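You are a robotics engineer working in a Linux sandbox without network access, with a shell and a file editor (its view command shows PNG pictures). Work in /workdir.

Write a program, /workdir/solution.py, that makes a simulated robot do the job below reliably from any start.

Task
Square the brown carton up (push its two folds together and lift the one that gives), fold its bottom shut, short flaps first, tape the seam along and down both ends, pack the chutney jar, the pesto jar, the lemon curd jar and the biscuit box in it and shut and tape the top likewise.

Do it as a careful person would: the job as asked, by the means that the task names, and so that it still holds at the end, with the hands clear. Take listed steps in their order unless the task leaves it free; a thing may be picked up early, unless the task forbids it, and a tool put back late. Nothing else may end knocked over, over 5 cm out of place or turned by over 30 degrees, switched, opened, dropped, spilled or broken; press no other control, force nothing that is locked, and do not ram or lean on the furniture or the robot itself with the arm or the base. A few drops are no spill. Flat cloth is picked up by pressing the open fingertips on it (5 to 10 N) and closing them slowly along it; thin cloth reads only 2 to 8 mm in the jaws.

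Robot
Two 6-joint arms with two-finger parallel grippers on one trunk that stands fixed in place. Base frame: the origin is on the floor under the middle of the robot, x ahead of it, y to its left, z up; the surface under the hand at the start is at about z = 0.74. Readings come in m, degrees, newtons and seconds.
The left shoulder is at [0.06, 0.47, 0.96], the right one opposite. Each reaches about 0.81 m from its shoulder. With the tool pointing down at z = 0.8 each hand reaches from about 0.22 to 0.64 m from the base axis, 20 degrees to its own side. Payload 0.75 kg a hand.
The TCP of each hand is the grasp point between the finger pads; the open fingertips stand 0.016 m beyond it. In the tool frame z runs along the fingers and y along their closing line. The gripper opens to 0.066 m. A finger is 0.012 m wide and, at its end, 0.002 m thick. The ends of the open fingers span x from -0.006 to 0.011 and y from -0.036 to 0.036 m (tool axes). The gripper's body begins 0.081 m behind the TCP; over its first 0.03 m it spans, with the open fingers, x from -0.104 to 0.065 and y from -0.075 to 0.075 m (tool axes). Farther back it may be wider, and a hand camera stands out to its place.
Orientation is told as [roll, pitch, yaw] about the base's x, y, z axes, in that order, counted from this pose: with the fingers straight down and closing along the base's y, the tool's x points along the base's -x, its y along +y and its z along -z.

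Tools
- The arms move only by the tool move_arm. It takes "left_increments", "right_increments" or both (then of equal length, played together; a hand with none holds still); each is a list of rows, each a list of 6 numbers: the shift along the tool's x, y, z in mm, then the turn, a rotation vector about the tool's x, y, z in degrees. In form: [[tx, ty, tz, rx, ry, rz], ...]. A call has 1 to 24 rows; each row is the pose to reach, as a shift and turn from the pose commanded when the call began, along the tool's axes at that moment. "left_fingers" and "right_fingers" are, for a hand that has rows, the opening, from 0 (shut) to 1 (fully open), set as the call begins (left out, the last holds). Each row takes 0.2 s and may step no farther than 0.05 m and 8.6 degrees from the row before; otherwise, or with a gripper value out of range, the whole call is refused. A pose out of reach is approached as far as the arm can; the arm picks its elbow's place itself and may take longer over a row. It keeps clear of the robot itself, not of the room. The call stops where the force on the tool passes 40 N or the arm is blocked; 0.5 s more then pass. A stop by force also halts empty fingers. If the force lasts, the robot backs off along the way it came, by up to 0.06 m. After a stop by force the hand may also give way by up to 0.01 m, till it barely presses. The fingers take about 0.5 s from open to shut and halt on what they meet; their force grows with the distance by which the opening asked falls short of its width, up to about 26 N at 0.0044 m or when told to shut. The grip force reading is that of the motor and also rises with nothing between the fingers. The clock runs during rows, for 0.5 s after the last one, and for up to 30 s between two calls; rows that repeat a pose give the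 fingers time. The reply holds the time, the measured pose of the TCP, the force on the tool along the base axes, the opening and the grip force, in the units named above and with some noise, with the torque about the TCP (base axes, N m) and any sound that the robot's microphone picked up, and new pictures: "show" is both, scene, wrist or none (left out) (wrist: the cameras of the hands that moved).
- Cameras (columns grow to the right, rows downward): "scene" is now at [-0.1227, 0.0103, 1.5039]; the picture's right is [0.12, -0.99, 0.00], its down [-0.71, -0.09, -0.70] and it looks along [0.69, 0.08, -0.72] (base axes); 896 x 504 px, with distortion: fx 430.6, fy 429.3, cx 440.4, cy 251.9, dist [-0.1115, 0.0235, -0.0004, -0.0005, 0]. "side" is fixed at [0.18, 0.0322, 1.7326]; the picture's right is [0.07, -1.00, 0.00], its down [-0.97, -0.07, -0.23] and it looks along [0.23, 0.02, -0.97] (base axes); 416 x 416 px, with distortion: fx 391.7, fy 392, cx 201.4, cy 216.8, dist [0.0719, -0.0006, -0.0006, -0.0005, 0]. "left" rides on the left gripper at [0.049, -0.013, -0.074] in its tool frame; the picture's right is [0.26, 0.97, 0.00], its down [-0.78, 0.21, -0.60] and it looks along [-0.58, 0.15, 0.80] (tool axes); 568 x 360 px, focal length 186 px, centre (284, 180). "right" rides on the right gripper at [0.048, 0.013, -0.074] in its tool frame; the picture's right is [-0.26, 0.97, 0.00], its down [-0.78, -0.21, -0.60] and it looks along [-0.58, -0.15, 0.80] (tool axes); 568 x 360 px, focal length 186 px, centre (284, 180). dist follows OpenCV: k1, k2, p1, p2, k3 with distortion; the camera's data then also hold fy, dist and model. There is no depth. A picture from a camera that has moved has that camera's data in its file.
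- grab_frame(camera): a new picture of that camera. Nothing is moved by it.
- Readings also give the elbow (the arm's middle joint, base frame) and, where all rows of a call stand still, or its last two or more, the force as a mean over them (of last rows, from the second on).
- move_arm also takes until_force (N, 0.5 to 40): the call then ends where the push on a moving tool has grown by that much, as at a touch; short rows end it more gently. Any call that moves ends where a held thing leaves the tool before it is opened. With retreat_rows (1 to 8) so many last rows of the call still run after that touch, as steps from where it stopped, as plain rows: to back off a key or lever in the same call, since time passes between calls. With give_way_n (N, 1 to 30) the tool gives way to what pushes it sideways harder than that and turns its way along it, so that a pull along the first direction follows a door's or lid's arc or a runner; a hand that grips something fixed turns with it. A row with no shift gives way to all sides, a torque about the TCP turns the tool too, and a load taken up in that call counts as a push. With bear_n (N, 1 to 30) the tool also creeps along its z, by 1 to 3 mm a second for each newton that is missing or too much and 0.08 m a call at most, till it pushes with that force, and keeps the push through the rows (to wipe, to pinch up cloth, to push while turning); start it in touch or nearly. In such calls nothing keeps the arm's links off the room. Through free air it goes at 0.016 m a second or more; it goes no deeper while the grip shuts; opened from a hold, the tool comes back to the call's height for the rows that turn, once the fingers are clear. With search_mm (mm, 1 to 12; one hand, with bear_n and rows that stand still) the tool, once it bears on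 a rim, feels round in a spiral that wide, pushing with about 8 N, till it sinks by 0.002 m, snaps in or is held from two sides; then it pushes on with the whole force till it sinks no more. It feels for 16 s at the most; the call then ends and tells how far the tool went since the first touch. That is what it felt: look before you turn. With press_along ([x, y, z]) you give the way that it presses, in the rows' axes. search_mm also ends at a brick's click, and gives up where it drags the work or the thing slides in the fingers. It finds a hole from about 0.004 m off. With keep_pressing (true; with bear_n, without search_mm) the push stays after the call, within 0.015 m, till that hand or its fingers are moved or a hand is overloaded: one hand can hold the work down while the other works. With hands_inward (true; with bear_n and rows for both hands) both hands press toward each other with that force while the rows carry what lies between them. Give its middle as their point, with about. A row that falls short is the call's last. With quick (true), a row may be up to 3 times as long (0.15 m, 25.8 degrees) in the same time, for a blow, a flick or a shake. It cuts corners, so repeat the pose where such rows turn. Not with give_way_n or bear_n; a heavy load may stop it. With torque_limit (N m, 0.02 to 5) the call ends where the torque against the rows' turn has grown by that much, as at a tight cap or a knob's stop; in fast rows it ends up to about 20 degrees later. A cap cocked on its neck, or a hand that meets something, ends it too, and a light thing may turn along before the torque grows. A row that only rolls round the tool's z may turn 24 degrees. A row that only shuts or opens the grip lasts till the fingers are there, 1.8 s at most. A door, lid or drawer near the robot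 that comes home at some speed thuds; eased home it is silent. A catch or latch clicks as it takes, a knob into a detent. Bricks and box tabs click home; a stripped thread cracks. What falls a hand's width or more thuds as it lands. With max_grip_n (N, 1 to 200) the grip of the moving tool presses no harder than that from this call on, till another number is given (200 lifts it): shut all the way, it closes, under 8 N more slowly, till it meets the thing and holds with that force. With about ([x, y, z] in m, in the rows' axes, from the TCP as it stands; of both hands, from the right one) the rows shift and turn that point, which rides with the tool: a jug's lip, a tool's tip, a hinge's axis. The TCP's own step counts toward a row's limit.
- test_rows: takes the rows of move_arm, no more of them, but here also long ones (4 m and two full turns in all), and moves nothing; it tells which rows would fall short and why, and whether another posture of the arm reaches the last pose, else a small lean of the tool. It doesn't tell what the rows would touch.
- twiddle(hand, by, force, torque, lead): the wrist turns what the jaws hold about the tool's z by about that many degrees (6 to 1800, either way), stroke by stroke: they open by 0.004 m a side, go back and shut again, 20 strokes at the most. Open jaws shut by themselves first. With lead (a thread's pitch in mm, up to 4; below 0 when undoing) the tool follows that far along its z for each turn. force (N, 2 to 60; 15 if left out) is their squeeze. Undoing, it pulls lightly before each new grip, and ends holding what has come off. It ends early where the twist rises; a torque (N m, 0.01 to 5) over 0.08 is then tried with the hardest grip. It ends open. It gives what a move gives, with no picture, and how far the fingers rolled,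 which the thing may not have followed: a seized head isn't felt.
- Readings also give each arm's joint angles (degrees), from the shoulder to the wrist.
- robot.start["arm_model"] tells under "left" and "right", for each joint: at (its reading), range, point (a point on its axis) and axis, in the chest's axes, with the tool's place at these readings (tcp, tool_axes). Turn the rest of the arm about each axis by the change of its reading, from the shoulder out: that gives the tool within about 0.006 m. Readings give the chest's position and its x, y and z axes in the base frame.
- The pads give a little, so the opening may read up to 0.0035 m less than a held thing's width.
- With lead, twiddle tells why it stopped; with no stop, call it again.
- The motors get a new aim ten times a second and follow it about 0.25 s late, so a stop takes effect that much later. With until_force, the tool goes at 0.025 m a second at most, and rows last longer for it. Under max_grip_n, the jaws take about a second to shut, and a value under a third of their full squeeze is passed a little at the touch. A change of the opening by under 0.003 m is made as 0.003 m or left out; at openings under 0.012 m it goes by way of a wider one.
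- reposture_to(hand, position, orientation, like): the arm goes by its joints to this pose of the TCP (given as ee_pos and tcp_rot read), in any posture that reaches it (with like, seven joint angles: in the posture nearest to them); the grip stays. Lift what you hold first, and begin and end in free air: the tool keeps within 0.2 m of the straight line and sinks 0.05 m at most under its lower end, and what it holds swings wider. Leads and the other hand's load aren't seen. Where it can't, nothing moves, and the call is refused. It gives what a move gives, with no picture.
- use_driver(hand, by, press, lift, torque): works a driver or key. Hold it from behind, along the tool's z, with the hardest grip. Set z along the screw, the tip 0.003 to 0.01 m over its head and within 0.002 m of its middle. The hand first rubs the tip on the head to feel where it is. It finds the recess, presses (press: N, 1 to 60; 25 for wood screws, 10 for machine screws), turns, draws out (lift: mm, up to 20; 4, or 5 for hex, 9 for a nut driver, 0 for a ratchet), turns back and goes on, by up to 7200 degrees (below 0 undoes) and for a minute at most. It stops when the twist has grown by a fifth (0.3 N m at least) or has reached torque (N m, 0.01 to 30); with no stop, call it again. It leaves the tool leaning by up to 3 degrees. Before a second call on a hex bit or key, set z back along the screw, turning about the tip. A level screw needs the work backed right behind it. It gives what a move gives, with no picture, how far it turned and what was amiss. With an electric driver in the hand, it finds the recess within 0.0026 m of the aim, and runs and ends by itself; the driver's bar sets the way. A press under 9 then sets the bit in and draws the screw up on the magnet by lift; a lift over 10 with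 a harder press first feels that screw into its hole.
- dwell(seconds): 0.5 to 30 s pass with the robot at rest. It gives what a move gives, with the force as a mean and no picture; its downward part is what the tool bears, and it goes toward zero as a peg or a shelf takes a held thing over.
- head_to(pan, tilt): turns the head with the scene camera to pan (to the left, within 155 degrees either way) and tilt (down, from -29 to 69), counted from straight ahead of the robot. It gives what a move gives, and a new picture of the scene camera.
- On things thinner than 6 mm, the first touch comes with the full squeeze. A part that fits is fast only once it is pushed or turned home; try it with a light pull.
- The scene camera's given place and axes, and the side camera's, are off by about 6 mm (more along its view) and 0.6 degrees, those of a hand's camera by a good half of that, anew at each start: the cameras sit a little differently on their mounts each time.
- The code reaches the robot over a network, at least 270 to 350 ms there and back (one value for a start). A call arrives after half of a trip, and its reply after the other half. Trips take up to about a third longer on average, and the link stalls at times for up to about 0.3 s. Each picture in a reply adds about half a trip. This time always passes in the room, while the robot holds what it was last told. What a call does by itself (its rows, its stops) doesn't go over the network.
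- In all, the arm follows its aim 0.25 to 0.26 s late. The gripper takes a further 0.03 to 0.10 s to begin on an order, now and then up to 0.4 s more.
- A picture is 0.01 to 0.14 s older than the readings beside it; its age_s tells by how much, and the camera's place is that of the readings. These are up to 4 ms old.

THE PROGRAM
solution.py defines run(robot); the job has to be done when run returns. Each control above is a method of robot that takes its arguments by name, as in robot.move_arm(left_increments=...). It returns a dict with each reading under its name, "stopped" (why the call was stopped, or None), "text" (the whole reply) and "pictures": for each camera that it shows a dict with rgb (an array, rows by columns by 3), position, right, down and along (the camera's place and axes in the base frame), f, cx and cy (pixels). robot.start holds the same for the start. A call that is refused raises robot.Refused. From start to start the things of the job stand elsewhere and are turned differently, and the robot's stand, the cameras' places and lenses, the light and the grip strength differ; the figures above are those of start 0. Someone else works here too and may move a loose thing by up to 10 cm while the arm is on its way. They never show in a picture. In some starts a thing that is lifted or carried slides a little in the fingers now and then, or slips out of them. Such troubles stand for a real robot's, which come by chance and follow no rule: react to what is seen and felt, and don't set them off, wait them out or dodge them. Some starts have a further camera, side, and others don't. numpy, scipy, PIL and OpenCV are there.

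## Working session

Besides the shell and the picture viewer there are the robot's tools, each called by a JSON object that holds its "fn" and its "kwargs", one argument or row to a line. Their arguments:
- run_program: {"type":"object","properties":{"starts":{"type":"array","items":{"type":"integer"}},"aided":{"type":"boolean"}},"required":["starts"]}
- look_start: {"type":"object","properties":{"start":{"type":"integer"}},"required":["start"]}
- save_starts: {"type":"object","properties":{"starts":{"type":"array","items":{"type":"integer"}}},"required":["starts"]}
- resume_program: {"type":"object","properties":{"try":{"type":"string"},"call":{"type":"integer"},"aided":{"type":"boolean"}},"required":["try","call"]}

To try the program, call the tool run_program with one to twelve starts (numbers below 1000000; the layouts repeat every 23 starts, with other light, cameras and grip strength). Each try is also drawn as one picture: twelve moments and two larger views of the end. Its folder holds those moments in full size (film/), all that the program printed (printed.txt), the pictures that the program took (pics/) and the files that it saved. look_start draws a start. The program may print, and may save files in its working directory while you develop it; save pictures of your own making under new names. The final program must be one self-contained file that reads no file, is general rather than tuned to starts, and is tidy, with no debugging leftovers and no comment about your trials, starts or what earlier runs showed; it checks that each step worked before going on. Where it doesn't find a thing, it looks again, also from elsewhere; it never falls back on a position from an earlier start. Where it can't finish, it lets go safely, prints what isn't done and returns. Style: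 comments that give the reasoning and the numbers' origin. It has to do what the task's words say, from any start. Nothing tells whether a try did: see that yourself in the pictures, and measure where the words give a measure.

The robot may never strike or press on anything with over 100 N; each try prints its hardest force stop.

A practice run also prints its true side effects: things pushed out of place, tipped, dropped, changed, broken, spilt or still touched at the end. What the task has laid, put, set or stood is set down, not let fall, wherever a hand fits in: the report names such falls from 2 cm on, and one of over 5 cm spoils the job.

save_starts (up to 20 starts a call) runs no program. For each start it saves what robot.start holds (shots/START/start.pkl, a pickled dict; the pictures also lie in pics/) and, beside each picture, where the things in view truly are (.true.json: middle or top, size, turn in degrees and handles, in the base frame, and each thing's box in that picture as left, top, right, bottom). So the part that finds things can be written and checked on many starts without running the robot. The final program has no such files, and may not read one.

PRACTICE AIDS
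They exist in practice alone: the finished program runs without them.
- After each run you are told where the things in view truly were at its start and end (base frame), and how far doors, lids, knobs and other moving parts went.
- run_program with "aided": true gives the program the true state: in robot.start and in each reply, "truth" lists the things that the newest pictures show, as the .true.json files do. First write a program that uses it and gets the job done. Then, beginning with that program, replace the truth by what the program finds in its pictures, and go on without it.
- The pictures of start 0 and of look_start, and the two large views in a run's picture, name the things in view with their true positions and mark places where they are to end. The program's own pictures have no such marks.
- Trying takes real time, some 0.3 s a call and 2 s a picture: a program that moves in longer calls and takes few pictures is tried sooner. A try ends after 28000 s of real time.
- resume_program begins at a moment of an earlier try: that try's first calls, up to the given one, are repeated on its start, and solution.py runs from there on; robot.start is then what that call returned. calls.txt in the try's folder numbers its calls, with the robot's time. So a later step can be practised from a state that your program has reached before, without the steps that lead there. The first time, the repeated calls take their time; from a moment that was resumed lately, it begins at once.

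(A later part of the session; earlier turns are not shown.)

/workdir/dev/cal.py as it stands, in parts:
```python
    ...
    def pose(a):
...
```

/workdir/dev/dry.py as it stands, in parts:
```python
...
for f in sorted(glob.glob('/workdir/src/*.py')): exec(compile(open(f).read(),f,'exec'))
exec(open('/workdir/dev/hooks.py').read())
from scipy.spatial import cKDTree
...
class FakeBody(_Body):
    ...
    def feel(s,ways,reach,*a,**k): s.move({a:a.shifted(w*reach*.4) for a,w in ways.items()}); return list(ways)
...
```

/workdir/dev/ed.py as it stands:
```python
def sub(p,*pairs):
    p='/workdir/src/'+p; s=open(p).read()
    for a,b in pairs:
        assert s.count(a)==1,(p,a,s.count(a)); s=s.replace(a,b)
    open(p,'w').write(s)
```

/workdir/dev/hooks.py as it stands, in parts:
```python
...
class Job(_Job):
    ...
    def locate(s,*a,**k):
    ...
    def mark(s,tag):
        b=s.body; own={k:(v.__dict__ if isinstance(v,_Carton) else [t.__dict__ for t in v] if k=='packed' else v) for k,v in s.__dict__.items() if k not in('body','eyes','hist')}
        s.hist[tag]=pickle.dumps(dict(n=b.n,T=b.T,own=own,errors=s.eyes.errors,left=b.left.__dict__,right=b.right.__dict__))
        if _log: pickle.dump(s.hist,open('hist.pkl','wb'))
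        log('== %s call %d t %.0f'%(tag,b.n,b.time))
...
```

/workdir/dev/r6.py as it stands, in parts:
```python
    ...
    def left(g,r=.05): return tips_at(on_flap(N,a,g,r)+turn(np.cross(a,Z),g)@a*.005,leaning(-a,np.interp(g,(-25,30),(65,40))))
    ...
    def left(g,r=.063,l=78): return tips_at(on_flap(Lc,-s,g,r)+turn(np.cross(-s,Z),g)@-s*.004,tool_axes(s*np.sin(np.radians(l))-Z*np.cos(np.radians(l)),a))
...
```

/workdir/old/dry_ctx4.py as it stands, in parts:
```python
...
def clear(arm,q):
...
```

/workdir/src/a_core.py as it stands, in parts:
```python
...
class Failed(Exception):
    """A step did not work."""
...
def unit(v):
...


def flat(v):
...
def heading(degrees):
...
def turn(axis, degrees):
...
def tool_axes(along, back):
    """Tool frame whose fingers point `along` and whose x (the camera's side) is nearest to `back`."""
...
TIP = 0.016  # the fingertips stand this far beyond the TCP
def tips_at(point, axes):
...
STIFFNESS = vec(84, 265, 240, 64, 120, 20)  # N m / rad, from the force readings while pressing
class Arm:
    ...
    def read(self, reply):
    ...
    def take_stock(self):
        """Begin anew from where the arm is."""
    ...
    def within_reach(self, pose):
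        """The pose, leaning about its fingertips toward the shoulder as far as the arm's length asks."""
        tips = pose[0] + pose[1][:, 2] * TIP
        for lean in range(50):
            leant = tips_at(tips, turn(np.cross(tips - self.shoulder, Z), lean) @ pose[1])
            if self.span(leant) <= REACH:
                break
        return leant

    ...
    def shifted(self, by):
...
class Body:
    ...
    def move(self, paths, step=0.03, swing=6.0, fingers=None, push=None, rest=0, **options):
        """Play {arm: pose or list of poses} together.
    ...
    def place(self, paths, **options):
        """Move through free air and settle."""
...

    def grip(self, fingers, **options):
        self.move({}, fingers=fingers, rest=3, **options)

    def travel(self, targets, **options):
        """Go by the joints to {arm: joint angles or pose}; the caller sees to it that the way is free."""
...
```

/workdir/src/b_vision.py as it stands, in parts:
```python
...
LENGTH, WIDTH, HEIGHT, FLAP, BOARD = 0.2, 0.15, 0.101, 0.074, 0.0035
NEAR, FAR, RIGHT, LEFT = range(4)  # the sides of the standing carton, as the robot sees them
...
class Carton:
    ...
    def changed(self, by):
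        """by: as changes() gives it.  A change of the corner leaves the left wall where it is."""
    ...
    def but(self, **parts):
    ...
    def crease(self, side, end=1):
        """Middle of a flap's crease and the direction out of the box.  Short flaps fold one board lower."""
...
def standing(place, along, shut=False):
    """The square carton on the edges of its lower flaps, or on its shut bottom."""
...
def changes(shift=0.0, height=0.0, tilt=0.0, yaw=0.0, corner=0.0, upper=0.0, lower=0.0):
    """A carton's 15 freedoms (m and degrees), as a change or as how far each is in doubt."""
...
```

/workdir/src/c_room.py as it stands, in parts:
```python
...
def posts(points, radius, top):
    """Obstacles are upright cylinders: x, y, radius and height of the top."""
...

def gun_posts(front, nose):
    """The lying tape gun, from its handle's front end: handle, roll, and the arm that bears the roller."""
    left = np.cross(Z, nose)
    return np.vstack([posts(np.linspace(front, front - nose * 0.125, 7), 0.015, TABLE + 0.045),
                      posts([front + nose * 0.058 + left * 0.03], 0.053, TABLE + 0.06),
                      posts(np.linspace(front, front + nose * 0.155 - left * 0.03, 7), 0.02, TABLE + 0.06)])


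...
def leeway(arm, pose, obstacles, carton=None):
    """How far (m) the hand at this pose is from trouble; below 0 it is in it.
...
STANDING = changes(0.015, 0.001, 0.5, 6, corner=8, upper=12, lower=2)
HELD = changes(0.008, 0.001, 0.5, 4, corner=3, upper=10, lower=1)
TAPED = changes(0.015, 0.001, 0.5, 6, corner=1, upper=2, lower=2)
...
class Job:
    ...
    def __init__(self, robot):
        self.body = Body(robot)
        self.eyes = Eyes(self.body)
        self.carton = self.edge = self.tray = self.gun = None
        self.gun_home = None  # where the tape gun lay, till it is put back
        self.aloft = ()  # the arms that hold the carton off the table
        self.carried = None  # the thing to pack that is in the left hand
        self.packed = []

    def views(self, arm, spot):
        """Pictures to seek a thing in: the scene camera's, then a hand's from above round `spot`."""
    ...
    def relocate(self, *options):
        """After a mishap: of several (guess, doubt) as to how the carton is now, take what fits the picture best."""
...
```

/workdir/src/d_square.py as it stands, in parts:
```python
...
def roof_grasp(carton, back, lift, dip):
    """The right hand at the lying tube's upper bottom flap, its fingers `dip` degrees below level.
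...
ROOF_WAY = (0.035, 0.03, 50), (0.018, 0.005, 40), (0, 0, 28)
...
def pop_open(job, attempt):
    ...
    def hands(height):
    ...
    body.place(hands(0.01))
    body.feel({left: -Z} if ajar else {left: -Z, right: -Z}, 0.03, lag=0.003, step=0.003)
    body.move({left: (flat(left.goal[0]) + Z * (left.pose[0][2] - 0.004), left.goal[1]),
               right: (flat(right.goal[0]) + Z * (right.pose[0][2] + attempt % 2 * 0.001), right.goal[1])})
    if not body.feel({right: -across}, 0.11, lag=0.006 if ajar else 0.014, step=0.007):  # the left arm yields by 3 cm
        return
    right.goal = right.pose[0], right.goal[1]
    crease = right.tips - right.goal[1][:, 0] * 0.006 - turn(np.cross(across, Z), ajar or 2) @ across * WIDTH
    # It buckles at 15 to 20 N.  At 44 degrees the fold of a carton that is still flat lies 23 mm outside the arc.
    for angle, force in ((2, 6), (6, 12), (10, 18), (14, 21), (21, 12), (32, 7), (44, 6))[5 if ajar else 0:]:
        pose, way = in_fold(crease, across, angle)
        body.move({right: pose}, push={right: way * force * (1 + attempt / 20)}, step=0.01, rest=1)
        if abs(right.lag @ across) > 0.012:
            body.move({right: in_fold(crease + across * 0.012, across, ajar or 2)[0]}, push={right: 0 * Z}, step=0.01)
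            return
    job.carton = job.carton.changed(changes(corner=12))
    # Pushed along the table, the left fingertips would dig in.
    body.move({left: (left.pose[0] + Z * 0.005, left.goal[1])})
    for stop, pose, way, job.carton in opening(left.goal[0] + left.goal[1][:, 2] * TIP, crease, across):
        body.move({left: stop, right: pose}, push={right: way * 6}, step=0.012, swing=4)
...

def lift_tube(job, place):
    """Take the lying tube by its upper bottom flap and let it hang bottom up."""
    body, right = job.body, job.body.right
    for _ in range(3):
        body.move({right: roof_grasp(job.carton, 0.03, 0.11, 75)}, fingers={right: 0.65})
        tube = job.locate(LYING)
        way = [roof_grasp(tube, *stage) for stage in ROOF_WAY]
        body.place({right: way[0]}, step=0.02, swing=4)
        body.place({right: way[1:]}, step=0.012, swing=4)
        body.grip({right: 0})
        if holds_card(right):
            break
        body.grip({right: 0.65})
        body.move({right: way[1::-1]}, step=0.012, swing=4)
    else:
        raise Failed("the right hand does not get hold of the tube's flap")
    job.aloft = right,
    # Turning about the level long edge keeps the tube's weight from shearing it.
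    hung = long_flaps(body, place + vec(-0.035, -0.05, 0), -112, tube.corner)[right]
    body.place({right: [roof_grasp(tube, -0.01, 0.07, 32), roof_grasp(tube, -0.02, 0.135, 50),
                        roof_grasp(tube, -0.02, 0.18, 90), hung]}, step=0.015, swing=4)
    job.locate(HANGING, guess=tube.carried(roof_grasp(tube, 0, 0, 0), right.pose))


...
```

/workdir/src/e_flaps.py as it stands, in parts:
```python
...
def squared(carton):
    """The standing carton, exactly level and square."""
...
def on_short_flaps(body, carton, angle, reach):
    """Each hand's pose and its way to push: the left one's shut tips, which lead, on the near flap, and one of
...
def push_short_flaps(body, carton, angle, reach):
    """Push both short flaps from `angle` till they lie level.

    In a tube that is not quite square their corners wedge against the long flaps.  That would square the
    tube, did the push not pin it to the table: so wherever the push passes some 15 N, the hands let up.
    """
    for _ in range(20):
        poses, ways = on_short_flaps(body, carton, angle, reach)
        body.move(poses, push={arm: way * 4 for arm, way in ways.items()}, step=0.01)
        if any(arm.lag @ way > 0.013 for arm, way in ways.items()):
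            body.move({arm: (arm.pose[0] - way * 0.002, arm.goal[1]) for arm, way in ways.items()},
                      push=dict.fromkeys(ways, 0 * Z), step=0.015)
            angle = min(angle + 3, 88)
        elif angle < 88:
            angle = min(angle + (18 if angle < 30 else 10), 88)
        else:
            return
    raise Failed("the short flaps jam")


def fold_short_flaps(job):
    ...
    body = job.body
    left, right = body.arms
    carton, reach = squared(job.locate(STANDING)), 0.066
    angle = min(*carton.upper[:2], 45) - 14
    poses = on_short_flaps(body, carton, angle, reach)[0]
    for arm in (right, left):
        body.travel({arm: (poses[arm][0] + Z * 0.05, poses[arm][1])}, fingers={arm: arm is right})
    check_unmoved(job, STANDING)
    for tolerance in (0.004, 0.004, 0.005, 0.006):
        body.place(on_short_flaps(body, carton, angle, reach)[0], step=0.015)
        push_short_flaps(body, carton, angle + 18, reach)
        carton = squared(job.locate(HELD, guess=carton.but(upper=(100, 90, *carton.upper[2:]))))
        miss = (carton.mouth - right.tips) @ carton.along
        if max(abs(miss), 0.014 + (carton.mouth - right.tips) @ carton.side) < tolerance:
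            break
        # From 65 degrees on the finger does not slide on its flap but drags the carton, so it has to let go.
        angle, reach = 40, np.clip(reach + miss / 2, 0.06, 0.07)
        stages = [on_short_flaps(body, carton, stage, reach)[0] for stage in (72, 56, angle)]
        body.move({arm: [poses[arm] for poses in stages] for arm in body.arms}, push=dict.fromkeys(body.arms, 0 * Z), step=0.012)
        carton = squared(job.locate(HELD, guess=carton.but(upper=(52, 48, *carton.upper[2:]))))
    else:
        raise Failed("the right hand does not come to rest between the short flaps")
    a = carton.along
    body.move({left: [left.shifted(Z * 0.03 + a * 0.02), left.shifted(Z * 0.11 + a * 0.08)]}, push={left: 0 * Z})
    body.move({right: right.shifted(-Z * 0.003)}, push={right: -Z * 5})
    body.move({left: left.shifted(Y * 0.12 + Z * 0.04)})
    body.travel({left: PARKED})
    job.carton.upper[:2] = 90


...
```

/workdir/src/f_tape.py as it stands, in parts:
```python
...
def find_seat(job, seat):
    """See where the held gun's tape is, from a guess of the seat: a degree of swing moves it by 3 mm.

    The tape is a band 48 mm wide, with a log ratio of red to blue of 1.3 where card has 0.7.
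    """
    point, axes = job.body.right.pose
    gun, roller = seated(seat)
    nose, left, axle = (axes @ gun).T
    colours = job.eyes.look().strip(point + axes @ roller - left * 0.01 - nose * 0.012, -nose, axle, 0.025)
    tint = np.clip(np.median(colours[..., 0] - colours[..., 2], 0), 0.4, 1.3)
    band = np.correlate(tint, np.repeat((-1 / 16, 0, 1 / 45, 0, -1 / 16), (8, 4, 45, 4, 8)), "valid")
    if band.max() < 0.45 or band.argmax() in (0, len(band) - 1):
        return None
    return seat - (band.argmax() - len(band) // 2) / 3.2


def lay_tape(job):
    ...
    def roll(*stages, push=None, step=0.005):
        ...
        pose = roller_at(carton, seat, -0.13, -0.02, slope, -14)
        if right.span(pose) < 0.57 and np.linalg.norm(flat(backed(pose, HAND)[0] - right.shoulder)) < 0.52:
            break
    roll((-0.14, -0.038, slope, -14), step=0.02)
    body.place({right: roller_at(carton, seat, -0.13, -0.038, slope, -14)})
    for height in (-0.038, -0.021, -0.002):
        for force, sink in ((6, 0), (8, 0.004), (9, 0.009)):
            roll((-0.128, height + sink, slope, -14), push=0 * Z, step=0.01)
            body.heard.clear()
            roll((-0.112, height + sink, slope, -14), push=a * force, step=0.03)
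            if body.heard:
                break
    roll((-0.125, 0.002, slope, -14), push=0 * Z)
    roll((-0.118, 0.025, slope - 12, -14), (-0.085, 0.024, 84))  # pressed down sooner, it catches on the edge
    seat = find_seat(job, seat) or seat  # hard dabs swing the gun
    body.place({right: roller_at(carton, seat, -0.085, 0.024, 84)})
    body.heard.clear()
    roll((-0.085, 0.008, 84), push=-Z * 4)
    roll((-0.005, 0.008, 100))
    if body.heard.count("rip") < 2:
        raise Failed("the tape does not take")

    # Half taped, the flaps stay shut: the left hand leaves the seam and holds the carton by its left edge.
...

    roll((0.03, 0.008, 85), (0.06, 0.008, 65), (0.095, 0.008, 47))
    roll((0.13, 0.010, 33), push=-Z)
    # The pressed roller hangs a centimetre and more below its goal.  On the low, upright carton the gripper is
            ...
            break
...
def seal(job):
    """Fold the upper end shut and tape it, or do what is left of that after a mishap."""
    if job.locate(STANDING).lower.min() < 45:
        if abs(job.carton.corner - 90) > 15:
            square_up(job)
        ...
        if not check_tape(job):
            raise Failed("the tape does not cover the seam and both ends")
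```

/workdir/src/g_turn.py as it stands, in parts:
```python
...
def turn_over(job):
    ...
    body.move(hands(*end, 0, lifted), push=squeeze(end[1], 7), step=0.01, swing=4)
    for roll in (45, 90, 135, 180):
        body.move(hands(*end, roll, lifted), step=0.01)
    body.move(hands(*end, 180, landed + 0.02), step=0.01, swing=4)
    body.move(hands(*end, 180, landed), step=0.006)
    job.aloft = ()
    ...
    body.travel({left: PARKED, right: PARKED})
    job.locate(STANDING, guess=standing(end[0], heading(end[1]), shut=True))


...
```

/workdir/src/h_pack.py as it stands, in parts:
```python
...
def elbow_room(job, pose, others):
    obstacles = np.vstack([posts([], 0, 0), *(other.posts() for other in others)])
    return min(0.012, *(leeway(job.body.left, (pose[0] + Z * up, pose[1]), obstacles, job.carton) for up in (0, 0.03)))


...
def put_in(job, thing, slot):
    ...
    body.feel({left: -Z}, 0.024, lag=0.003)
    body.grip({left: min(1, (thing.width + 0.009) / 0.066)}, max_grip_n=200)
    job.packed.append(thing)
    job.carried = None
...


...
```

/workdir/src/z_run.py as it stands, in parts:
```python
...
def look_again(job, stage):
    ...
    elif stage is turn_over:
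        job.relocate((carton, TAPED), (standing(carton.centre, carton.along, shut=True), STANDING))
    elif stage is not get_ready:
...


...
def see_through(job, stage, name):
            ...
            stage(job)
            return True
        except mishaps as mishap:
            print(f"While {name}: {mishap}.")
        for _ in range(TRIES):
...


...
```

```bash
cd /workdir; cp -r src old/src_118; python3 - <<'E'
exec(open('/workdir/dev/ed.py').read())
sub('a_core.py',
('''        """The pose, leaning about its fingertips toward the shoulder as far as the arm's length asks."""
        tips = pose[0] + pose[1][:, 2] * TIP
        for lean in range(50):
            leant = tips_at(tips, turn(np.cross(tips - self.shoulder, Z), lean) @ pose[1])
''','''        """The pose, its wrist swung about the fingertips toward the shoulder as far as the arm's length asks."""
        tips = pose[0] + pose[1][:, 2] * TIP
        for lean in range(50):
            leant = tips_at(tips, turn(np.cross(pose[1][:, 2], tips - self.shoulder), lean) @ pose[1])
'''),
('''    def grip(self, fingers, **options):
        self.move''','''    def grip(self, fingers, **options):
        for arm in fingers:
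            arm.lean = np.zeros(6)  # the moving fingers shake the joints loose, which would then run on by up to 7 mm
        self.move'''))
sub('d_square.py',
('''    # It buckles at 15 to 20 N.  At 44 degrees the fold of a carton that is still flat lies 23 mm outside the arc.
''','''    # It buckles at 15 to 20 N.  At 44 degrees the fold of a carton that is still flat lies 23 mm outside the arc.
    most = 0.056 * STIFFNESS[0] / np.linalg.norm(flat(right.tips - right.shoulder)) ** 2  # 60 mm of lag count as blocked
'''),
('push={right: way * force * (1 + attempt / 20)}','push={right: way * min(force * (1 + attempt / 20), most)}'),
('''def lift_tube(job, place):
    """Take the lying tube by its upper bottom flap and let it hang bottom up."""
    body, right = job.body, job.body.right
    for _ in range(3):
''','''def push_ahead(job):
    """Push the lying tube on, by its upper flap's edge, till the hand fits between it and the robot's platform."""
    body, right, tube = job.body, job.body.right, job.carton
    for ahead in np.arange(0, 0.1, 0.004):
        if leeway(right, roof_grasp(tube.changed(changes()).but(centre=tube.centre + X * ahead), *ROOF_WAY[-1]), NOTHING) > 0.006:
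            break
    if ahead:
        across = unit(flat(tube.along))
        back = np.cross(across, Z)
        # The two fingers straddle the tube's centre of gravity, which is 66 mm left of the flap's middle.
        point, axes = tips_at(tube.crease(RIGHT)[0] + back * (FLAP + 0.02) - across * 0.055 - Z * 0.012, tool_axes(-Z, back))
        body.travel({right: (point + Z * 0.06, axes)}, fingers={right: 0.8})
        body.place({right: (point, axes)}, step=0.015)
        body.move({right: (point + X * (ahead + 0.022), axes)}, step=0.008)
        body.move({right: [right.shifted(back * 0.01), right.shifted(back * 0.01 + Z * 0.08)]}, step=0.015)
        job.carton = tube.but(centre=tube.centre + X * ahead)


def lift_tube(job, place):
    """Take the lying tube by its upper bottom flap and let it hang bottom up."""
    body, right = job.body, job.body.right
    push_ahead(job)
    for _ in range(3):
'''),
('tube.changed(changes()).but(','tube.but('))
sub('c_room.py',('''def gun_posts(''','''NOTHING = posts([], 0, 0)


def gun_posts('''))
sub('h_pack.py',
('''    obstacles = np.vstack([posts([], 0, 0), *(other.posts() for other in others)])
    return min(0.012''','''    obstacles = np.vstack([NOTHING, *(other.posts() for other in others)])
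    return min(0.012'''),
('''    obstacles = np.vstack([posts([], 0, 0), *(other.posts() for other in others)])

    def merit''','''    obstacles = np.vstack([NOTHING, *(other.posts() for other in others)])

    def merit'''),
('''    body.grip({left: min(1, (thing.width + 0.009) / 0.066)}, max_grip_n=200)
''','''    left.take_stock()  # or the pressing hand would drop onto the thing next to it
    with contextlib.suppress(Stopped):
        body.grip({left: min(1, (thing.width + 0.009) / 0.066)}, max_grip_n=200)
    if left.gap < thing.width + 0.002:
        raise Failed("the fingers do not open inside the carton")
'''))
sub('e_flaps.py',
('''    """Push both short flaps from `angle` till they lie level.
''','''    """Push both short flaps from `angle` on.  Tells whether they lie level.
'''),
('''    for _ in range(20):
        poses, ways = on_short_flaps(body, carton, angle, reach)
''','''    jams = 0
    while jams < 4:
        poses, ways = on_short_flaps(body, carton, angle, reach)
'''),
('''            angle = min(angle + 3, 88)
''','''            angle, jams = min(angle + 3, 88), jams + 1
'''),
('''            return
    raise Failed("the short flaps jam")
''','''            return True
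    return False
'''),
('''    for tolerance in (0.004, 0.004, 0.005, 0.006):
        body.place(on_short_flaps(body, carton, angle, reach)[0], step=0.015)
        push_short_flaps(body, carton, angle + 18, reach)
        carton = squared(job.locate(HELD, guess=carton.but(upper=(100, 90, *carton.upper[2:]))))
        miss = (carton.mouth - right.tips) @ carton.along
        if max(abs(miss), 0.014 + (carton.mouth - right.tips) @ carton.side) < tolerance:
            break
        # From 65 degrees on the finger does not slide on its flap but drags the carton, so it has to let go.
        angle, reach = 40, np.clip(reach + miss / 2, 0.06, 0.07)
        stages = [on_short_flaps(body, carton, stage, reach)[0] for stage in (72, 56, angle)]
        body.move({arm: [poses[arm] for poses in stages] for arm in body.arms}, push=dict.fromkeys(body.arms, 0 * Z), step=0.012)
        carton = squared(job.locate(HELD, guess=carton.but(upper=(52, 48, *carton.upper[2:]))))
    else:
        raise Failed("the right hand does not come to rest between the short flaps")
''','''    for tolerance in (0.004, 0.004, 0.005, 0.006, 0.006):
        body.place(on_short_flaps(body, carton, angle, reach)[0], step=0.015)
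        if push_short_flaps(body, carton, angle + 18, reach):
            carton = squared(job.locate(HELD, guess=carton.but(upper=(100, 90, *carton.upper[2:]))))
            miss = (carton.mouth - right.tips) @ carton.along
            if max(abs(miss), 0.014 + (carton.mouth - right.tips) @ carton.side) < tolerance:
                break
            way_back, sprung, reach = (72, 56, 40), (52, 48), np.clip(reach + miss / 2, 0.06, 0.07)
        else:
            way_back, sprung = (56, 35, 14), (30, 35)
        # The fingers do not slide on the flaps but drag the carton, so they have to let go to be set anew.
        stages = [on_short_flaps(body, carton, stage, reach)[0] for stage in way_back]
        body.move({arm: [poses[arm] for poses in stages] for arm in body.arms}, push=dict.fromkeys(body.arms, 0 * Z), step=0.012)
        carton, angle = squared(job.locate(HELD, guess=carton.but(upper=(*sprung, *carton.upper[2:])))), way_back[-1]
    else:
        raise Failed("the short flaps do not come to rest under the right hand")
'''))
sub('f_tape.py',
('''    The tape is a band 48 mm wide, with a log ratio of red to blue of 1.3 where card has 0.7.
''','''    The tape is a band 48 mm wide, with a log ratio of red to blue of 0.9 and more where card has 0.7.  Seen
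    aslant, it seems 4 to 8 mm farther right than it is.  That is left in, as the gun can only swing to the right.
'''),
('0), 0.4, 1.3)','0), 0.3, 0.9)'),('band.max() < 0.45','band.max() < 0.35'),
('''    body.heard.clear()
    roll((-0.085, 0.008, 84), push=-Z * 4)
    roll((-0.005, 0.008, 100))
''','''    body.heard.clear()
    # Pressed down too hard, the hand gives sideways and the gun swings: so the height is found by touch.
    if not body.feel({right: -Z}, 0.027, lag=0.0015, step=0.003):
        raise Failed("the roller does not meet the carton")
    low = (right.pose[0] + right.pose[1] @ right.nose - carton.lid)[2] - 0.004
    roll((-0.085, low, 84), push=-Z * 4)
    roll((-0.005, low, 100))
'''),
('''    roll((0.03, 0.008, 85), (0.06, 0.008, 65), (0.095, 0.008, 47))
''','''    carton = carton.but(centre=carton.centre - s * 0.007 * (job.passes % 2))  # after a miss, allow for more swing
    job.passes += 1
    roll((0.03, low, 85), (0.06, 0.008, 65), (0.095, 0.008, 47))
'''),
('''            raise Failed("the tape does not cover the seam and both ends")''','''            raise Failed("the tape does not cover the seam and both ends")
    job.passes = 0'''))
sub('c_room.py',('''        self.packed = []
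''','''        self.packed = []
        self.passes = 0  # with the tape gun, over the seam that is in work
'''))
sub('g_turn.py',('''    for roll in (45, 90, 135, 180):
        body.move(hands(*end, roll, lifted), step=0.01)
''','''    for roll in (45, 90, 135, 180):
        body.move(hands(*end, roll, lifted), step=0.01)
        job.carton = standing(end[0], heading(end[1]), shut=True) if roll > 45 else job.carton.but(centre=end[0] + Z * job.carton.centre[2])
'''),('''    job.locate(STANDING, guess=standing(end[0], heading(end[1]), shut=True))
''','''    job.locate(STANDING)
'''))
sub('z_run.py',('''job.relocate((carton, TAPED), (standing(carton.centre, carton.along, shut=True), STANDING))''','''job.relocate((carton, TAPED))'''))
s=open('dev/hooks.py').read()
s=s.replace("if k=='packed' else v)","if k=='packed' else None if k=='carried' else v)")
open('dev/hooks.py','w').write(s)
E
grep -n "body.travel\|body.grip" src/e_flaps.py | head -3; sed -n 1,200p dev/dry.py | cut -c1-220
```

```text
47:            body.travel({arm: backed(hold(job.carton), 0.07)}, fingers={arm: 0.8})
51:        body.grip(dict.fromkeys(holds, 0))
59:    body.grip(dict.fromkeys(arms, 0.7))
"""dry.py LAYOUT step,step,... : play steps offline with perfect tracking and perfect guesses"""
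import glob,os,sys
for f in sorted(glob.glob('/workdir/src/*.py')): exec(compile(open(f).read(),f,'exec'))
exec(open('/workdir/dev/hooks.py').read())
from scipy.spatial import cKDTree
np.set_printoptions(precision=3,suppress=True,linewidth=200)
def jp(q): return ' '.join('%4.0f'%x for x in q) if q is not None else 'none'
def _box(x,y,z,d=.012):
    g=[np.linspace(a,b,int(abs(b-a)/d)+2) for a,b in(x,y,z)]; P=np.stack(np.meshgrid(*g,indexing='ij'),-1).reshape(-1,3)
    return P[np.any([np.isclose(P[:,i],e) for i,r in enumerate((x,y,z)) for e in r],0)]
def handpts(arm): return np.vstack([_box((-.023,.023),(-.075,.075),(-.111,-.081)),_box((-.104,-.04),(-.022,.022),(-.13,-.085)),_box((.037,.065),(.013*arm.sign-.013,.013*arm.sign+.013),(-.088,-.06)),_box((-.035,.035),(-.0
def fingerpts(g):
    P=[]
    for z in np.linspace(.016,-.081,12):
        t=(.016-z)/.075; w=.002+.03*min(t*1.2,1); x=.006+.014*min(t,1)
        P+=[(i,sg*(g/2+j),z) for sg in(1,-1) for i in(-x,0,x) for j in np.linspace(0,w,4)]
    return np.array(P)
def gunpts():
    P=[(e,n,z) for e in np.linspace(-.153,-.033,12) for n in(-.03,-.006) for z in(-.012,.012)]
    P+=[(.04+.051*np.cos(t),.0115+.051*np.sin(t),z) for t in np.linspace(0,6.28,24) for z in(-.025,0,.025)]
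    return (np.array(P)-(.141,-.0505,0))@GUN_AXES.T+ROLLER
def boxd(P,B):
    m,ax,h=B; d=np.abs(np.einsum('bij,nbj->nbi',ax,P[:,None]-m))-h
    return (np.linalg.norm(np.maximum(d,0),axis=2)+np.minimum(d.max(2),0)).min()
def mom(R,q):
    e,w,(t,ax)=R.chain(q); u=unit(flat(w-R.shoulder)); x=lambda v:(v-R.shoulder)@u
    return .79*x(e)*.7+.74*x(e+(w-e)*.63)+.9*x(w+ax[:,2]*.09)+R.load[0]/10*x(t+ax@R.load[1])
VERBOSE=False; SEATED=float(os.environ.get('SEAT',49))
class FakeBody(_Body):
    def __init__(s,job):
        s.job=job; s.left,s.right=s.arms=Arm('left'),Arm('right'); s.T={}; s.heard=type('H',(),dict(clear=lambda *a:0,count=lambda *a:9))(); s.n=0; s.time=0; s.tr={a:[] for a in s.arms}; s.open={a:.066 for a in s.arms}; 
        for a in s.arms:
            a.joints=a.told_joints=PARKED; a.told=a.pose=a.chain(a.joints)[2]; a.gap=.0035; a.force=np.zeros(3); a.lose_command()
            def aim(pose,a=a,f=Arm.aim):
                q0=a.goal_joints; r=f(a,pose); s.tr[a].append((a.goal_joints,np.abs(a.goal_joints-q0).max())); return r
            a.aim=aim
    def reposture(s,a,q): a.joints=a.told_joints=q; a.told=a.pose=a.chain(q)[2]; a.lose_command(); a.lost=False
    def send(s,rows,fingers=None,**o):
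        for a,f in (fingers or {}).items(): s.open[a]=.066*f; a.gap=.022 if 'gun' in where() else getattr(s,'width',.0035) if f==0 else .066*f
        n=max(len(s.tr[a]) for a in s.arms); cl={a:{} for a in s.arms}; hh=9; s.time+=n*.2+1; s.n+=1; j=s.job; ob=j.obstacles() if where().split(':')[0] not in('take_thing','put_in','bring_nearer') else np.vstack([posts(
        for i in range(n):
            PP=[]
            for a in s.arms:
                p,R=a.chain(s.tr[a][min(i,len(s.tr[a])-1)][0] if s.tr[a] else a.goal_joints)[2]
                P=p+s.HP[a]@R.T; gun=a.nose[0]>.05
                if gun: P=np.vstack([P,p+gunpts()@R.T])
                PP.append(np.vstack([P,p+fingerpts(s.open[a])@R.T]))
                if s.tr[a]:
                    for k,v in dict(box=boxd(P[::2],B),plat=np.maximum(P[:,0]-.2,P[:,2]-.825).min(),obst=distance(P[::2],ob),table=P[:,2].min()-.74).items(): cl[a][k]=min(v,cl[a].get(k,9))
            hh=min(hh,cKDTree(PP[0]).query(PP[1])[0].min())
        for a in rows:
            a.pose=a.goal; a.joints=a.told_joints=a.goal_joints; a.sent=rows[a][-1]; t=s.tr[a]; s.tr[a]=[]
            if not t: continue
            w=min(room(q) for q,_ in t),min(abs(q[4]) for q,_ in t),max(d for _,d in t),min(np.hypot(*(a.chain(q)[1]-a.shoulder)[:2]) for q,_ in t)
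            sp=max(np.linalg.norm(a.chain(q)[1]-a.shoulder) for q,_ in t); mo=max(mom(a,q) for q,_ in t); bad=mo>float(os.environ.get('MO',1.03)) or (sp>float(os.environ.get('SP',9))) or w[0]<6 or w[1]<20 or w[2]>17 or w
            if (bad or VERBOSE) and len(t)>1: print(where(),a.name[0],jp(a.joints),ii(a.tips,1000),'room %.0f q5 %.0f step %.0f rad %.2f'%w,'sp %.0f m%.2f'%(sp*1000,mo),'hh %.3f'%hh if hh<.03 else '',*['%s %.3f'%kv for k
    def call(s,*a,**k): return dict(text='',stopped=None)
    def feel(s,ways,reach,*a,**k): s.move({a:a.shifted(w*reach*.4) for a,w in ways.items()}); return list(ways)
class FakeJob(_Job):
    def __init__(s,layout):
        s.body=FakeBody(s); s.eyes=type('E',(),dict(look=lambda *a:None))(); globals()['find_gun']=lambda *a:s.gun
        s.edge,s.tray,s.gun,fl,s.sq=pickle.load(open('/workdir/v/layouts.pkl','rb'))[layout]; s.carton=lying(*fl); s.packed=[]; s.gun_home=s.carried=None
        import json; T={}
        for f in glob.glob('/workdir/shots/%d/pics/*.true.json'%layout):
            d=json.load(open(f)); T.update({t['name']:t for t in d['things']})
        s.things=[Thing(flat(t['centre'])+Z*t['foot_top_z'][1],None if 'jar' in n else heading(t['yaw']+90)) for n,t in T.items() if 'jar' in n or 'biscuit' in n]
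        globals()['things_in']=lambda job,v,around,half:[t for t in s.things if t not in s.packed and np.abs(t.top-around)[:2].max()<half]
        globals()['taped']=lambda *a:True; globals()['find_seat']=lambda job,c:SEATED; globals()['check_hold']=globals()['check_shut']=lambda *a:None
    def locate(s,doubt,*hands,guess=None,**k): s.carton=guess or s.carton; return s.carton
    def survey(s): pass
    def seek_gun(s): pass
    def peek(s,*a): pass
    def mark(s,*a): pass
def play(job,*steps):
    for st in steps:
        try: st(job); print('== %s done t %.0f'%(st.__name__,job.body.time))
        except Failed as e: print('FAILED',e,*['%s:%d'%(f.name,f.lineno) for f in traceback.extract_tb(e.__traceback__)[1:]]); return
```

```bash
cd /workdir && wc -l src/*.py && cat mk.sh && cat dev/x.py dev/w.py
```

```text
   368 src/a_core.py
   316 src/b_vision.py
   129 src/b_vision2.py
   201 src/c_room.py
   385 src/d_square.py
   255 src/e_flaps.py
   227 src/f_tape.py
   106 src/g_turn.py
   187 src/h_pack.py
    82 src/z_run.py
  2256 total
#!/bin/bash
cd /workdir; cat src/*.py dev/hooks.py "$@" > solution.py; python3 -m py_compile solution.py
WATCH=()
def marked(name):
    f=globals()[name]
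    def g(job,*a):
        job.mark(name+"'"*sum(t.rstrip("'")==name for t in job.hist)); return f(job,*a)
    g.__name__=name; globals()[name]=g; return f,g
_m=dict(marked(n) for n in 'get_ready square_up lift_tube fold_flaps fold_short_flaps fold_left_flap take_gun lay_tape check_tape turn_over spread_flaps pack let_go'.split())
STAGES=tuple((_m.get(s,s),n) for s,n in STAGES)
def print(*a):
    e=sys.exc_info()[1]
    log('**',JOB.body.n,*a,*(['%s:%d'%(f.name,f.lineno) for f in traceback.extract_tb(e.__traceback__)[1:] if f.name!='g'] if e else [])); builtins.print(*a)
def run(robot,resume=None):
    """resume=(run, mark, index of the stage, steps to finish that stage with)"""
    global JOB; JOB=job=Job(robot); first=0
    try:
        if resume:
            job.restore(*resume[:2]); first=resume[2]
            if len(resume)>3:
                try:
                    for s in resume[3]: s(job)
                    first+=1
                except Failed as e: print(e); let_go(job); look_again(job,STAGES[first][0])
        for stage,name in STAGES[first:LAST]:
            if not see_through(job,stage,name): print('NOT DONE',name); break
        else: print('ALL DONE')
    except Exception as e: print('CRASH',repr(e))
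    job.mark('end'); job.peek('end')
    if QUIET: job.body.call('head_to',pan=150,tilt=-25)
LAST=None; QUIET=True
WATCH=('lay_tape',)
```

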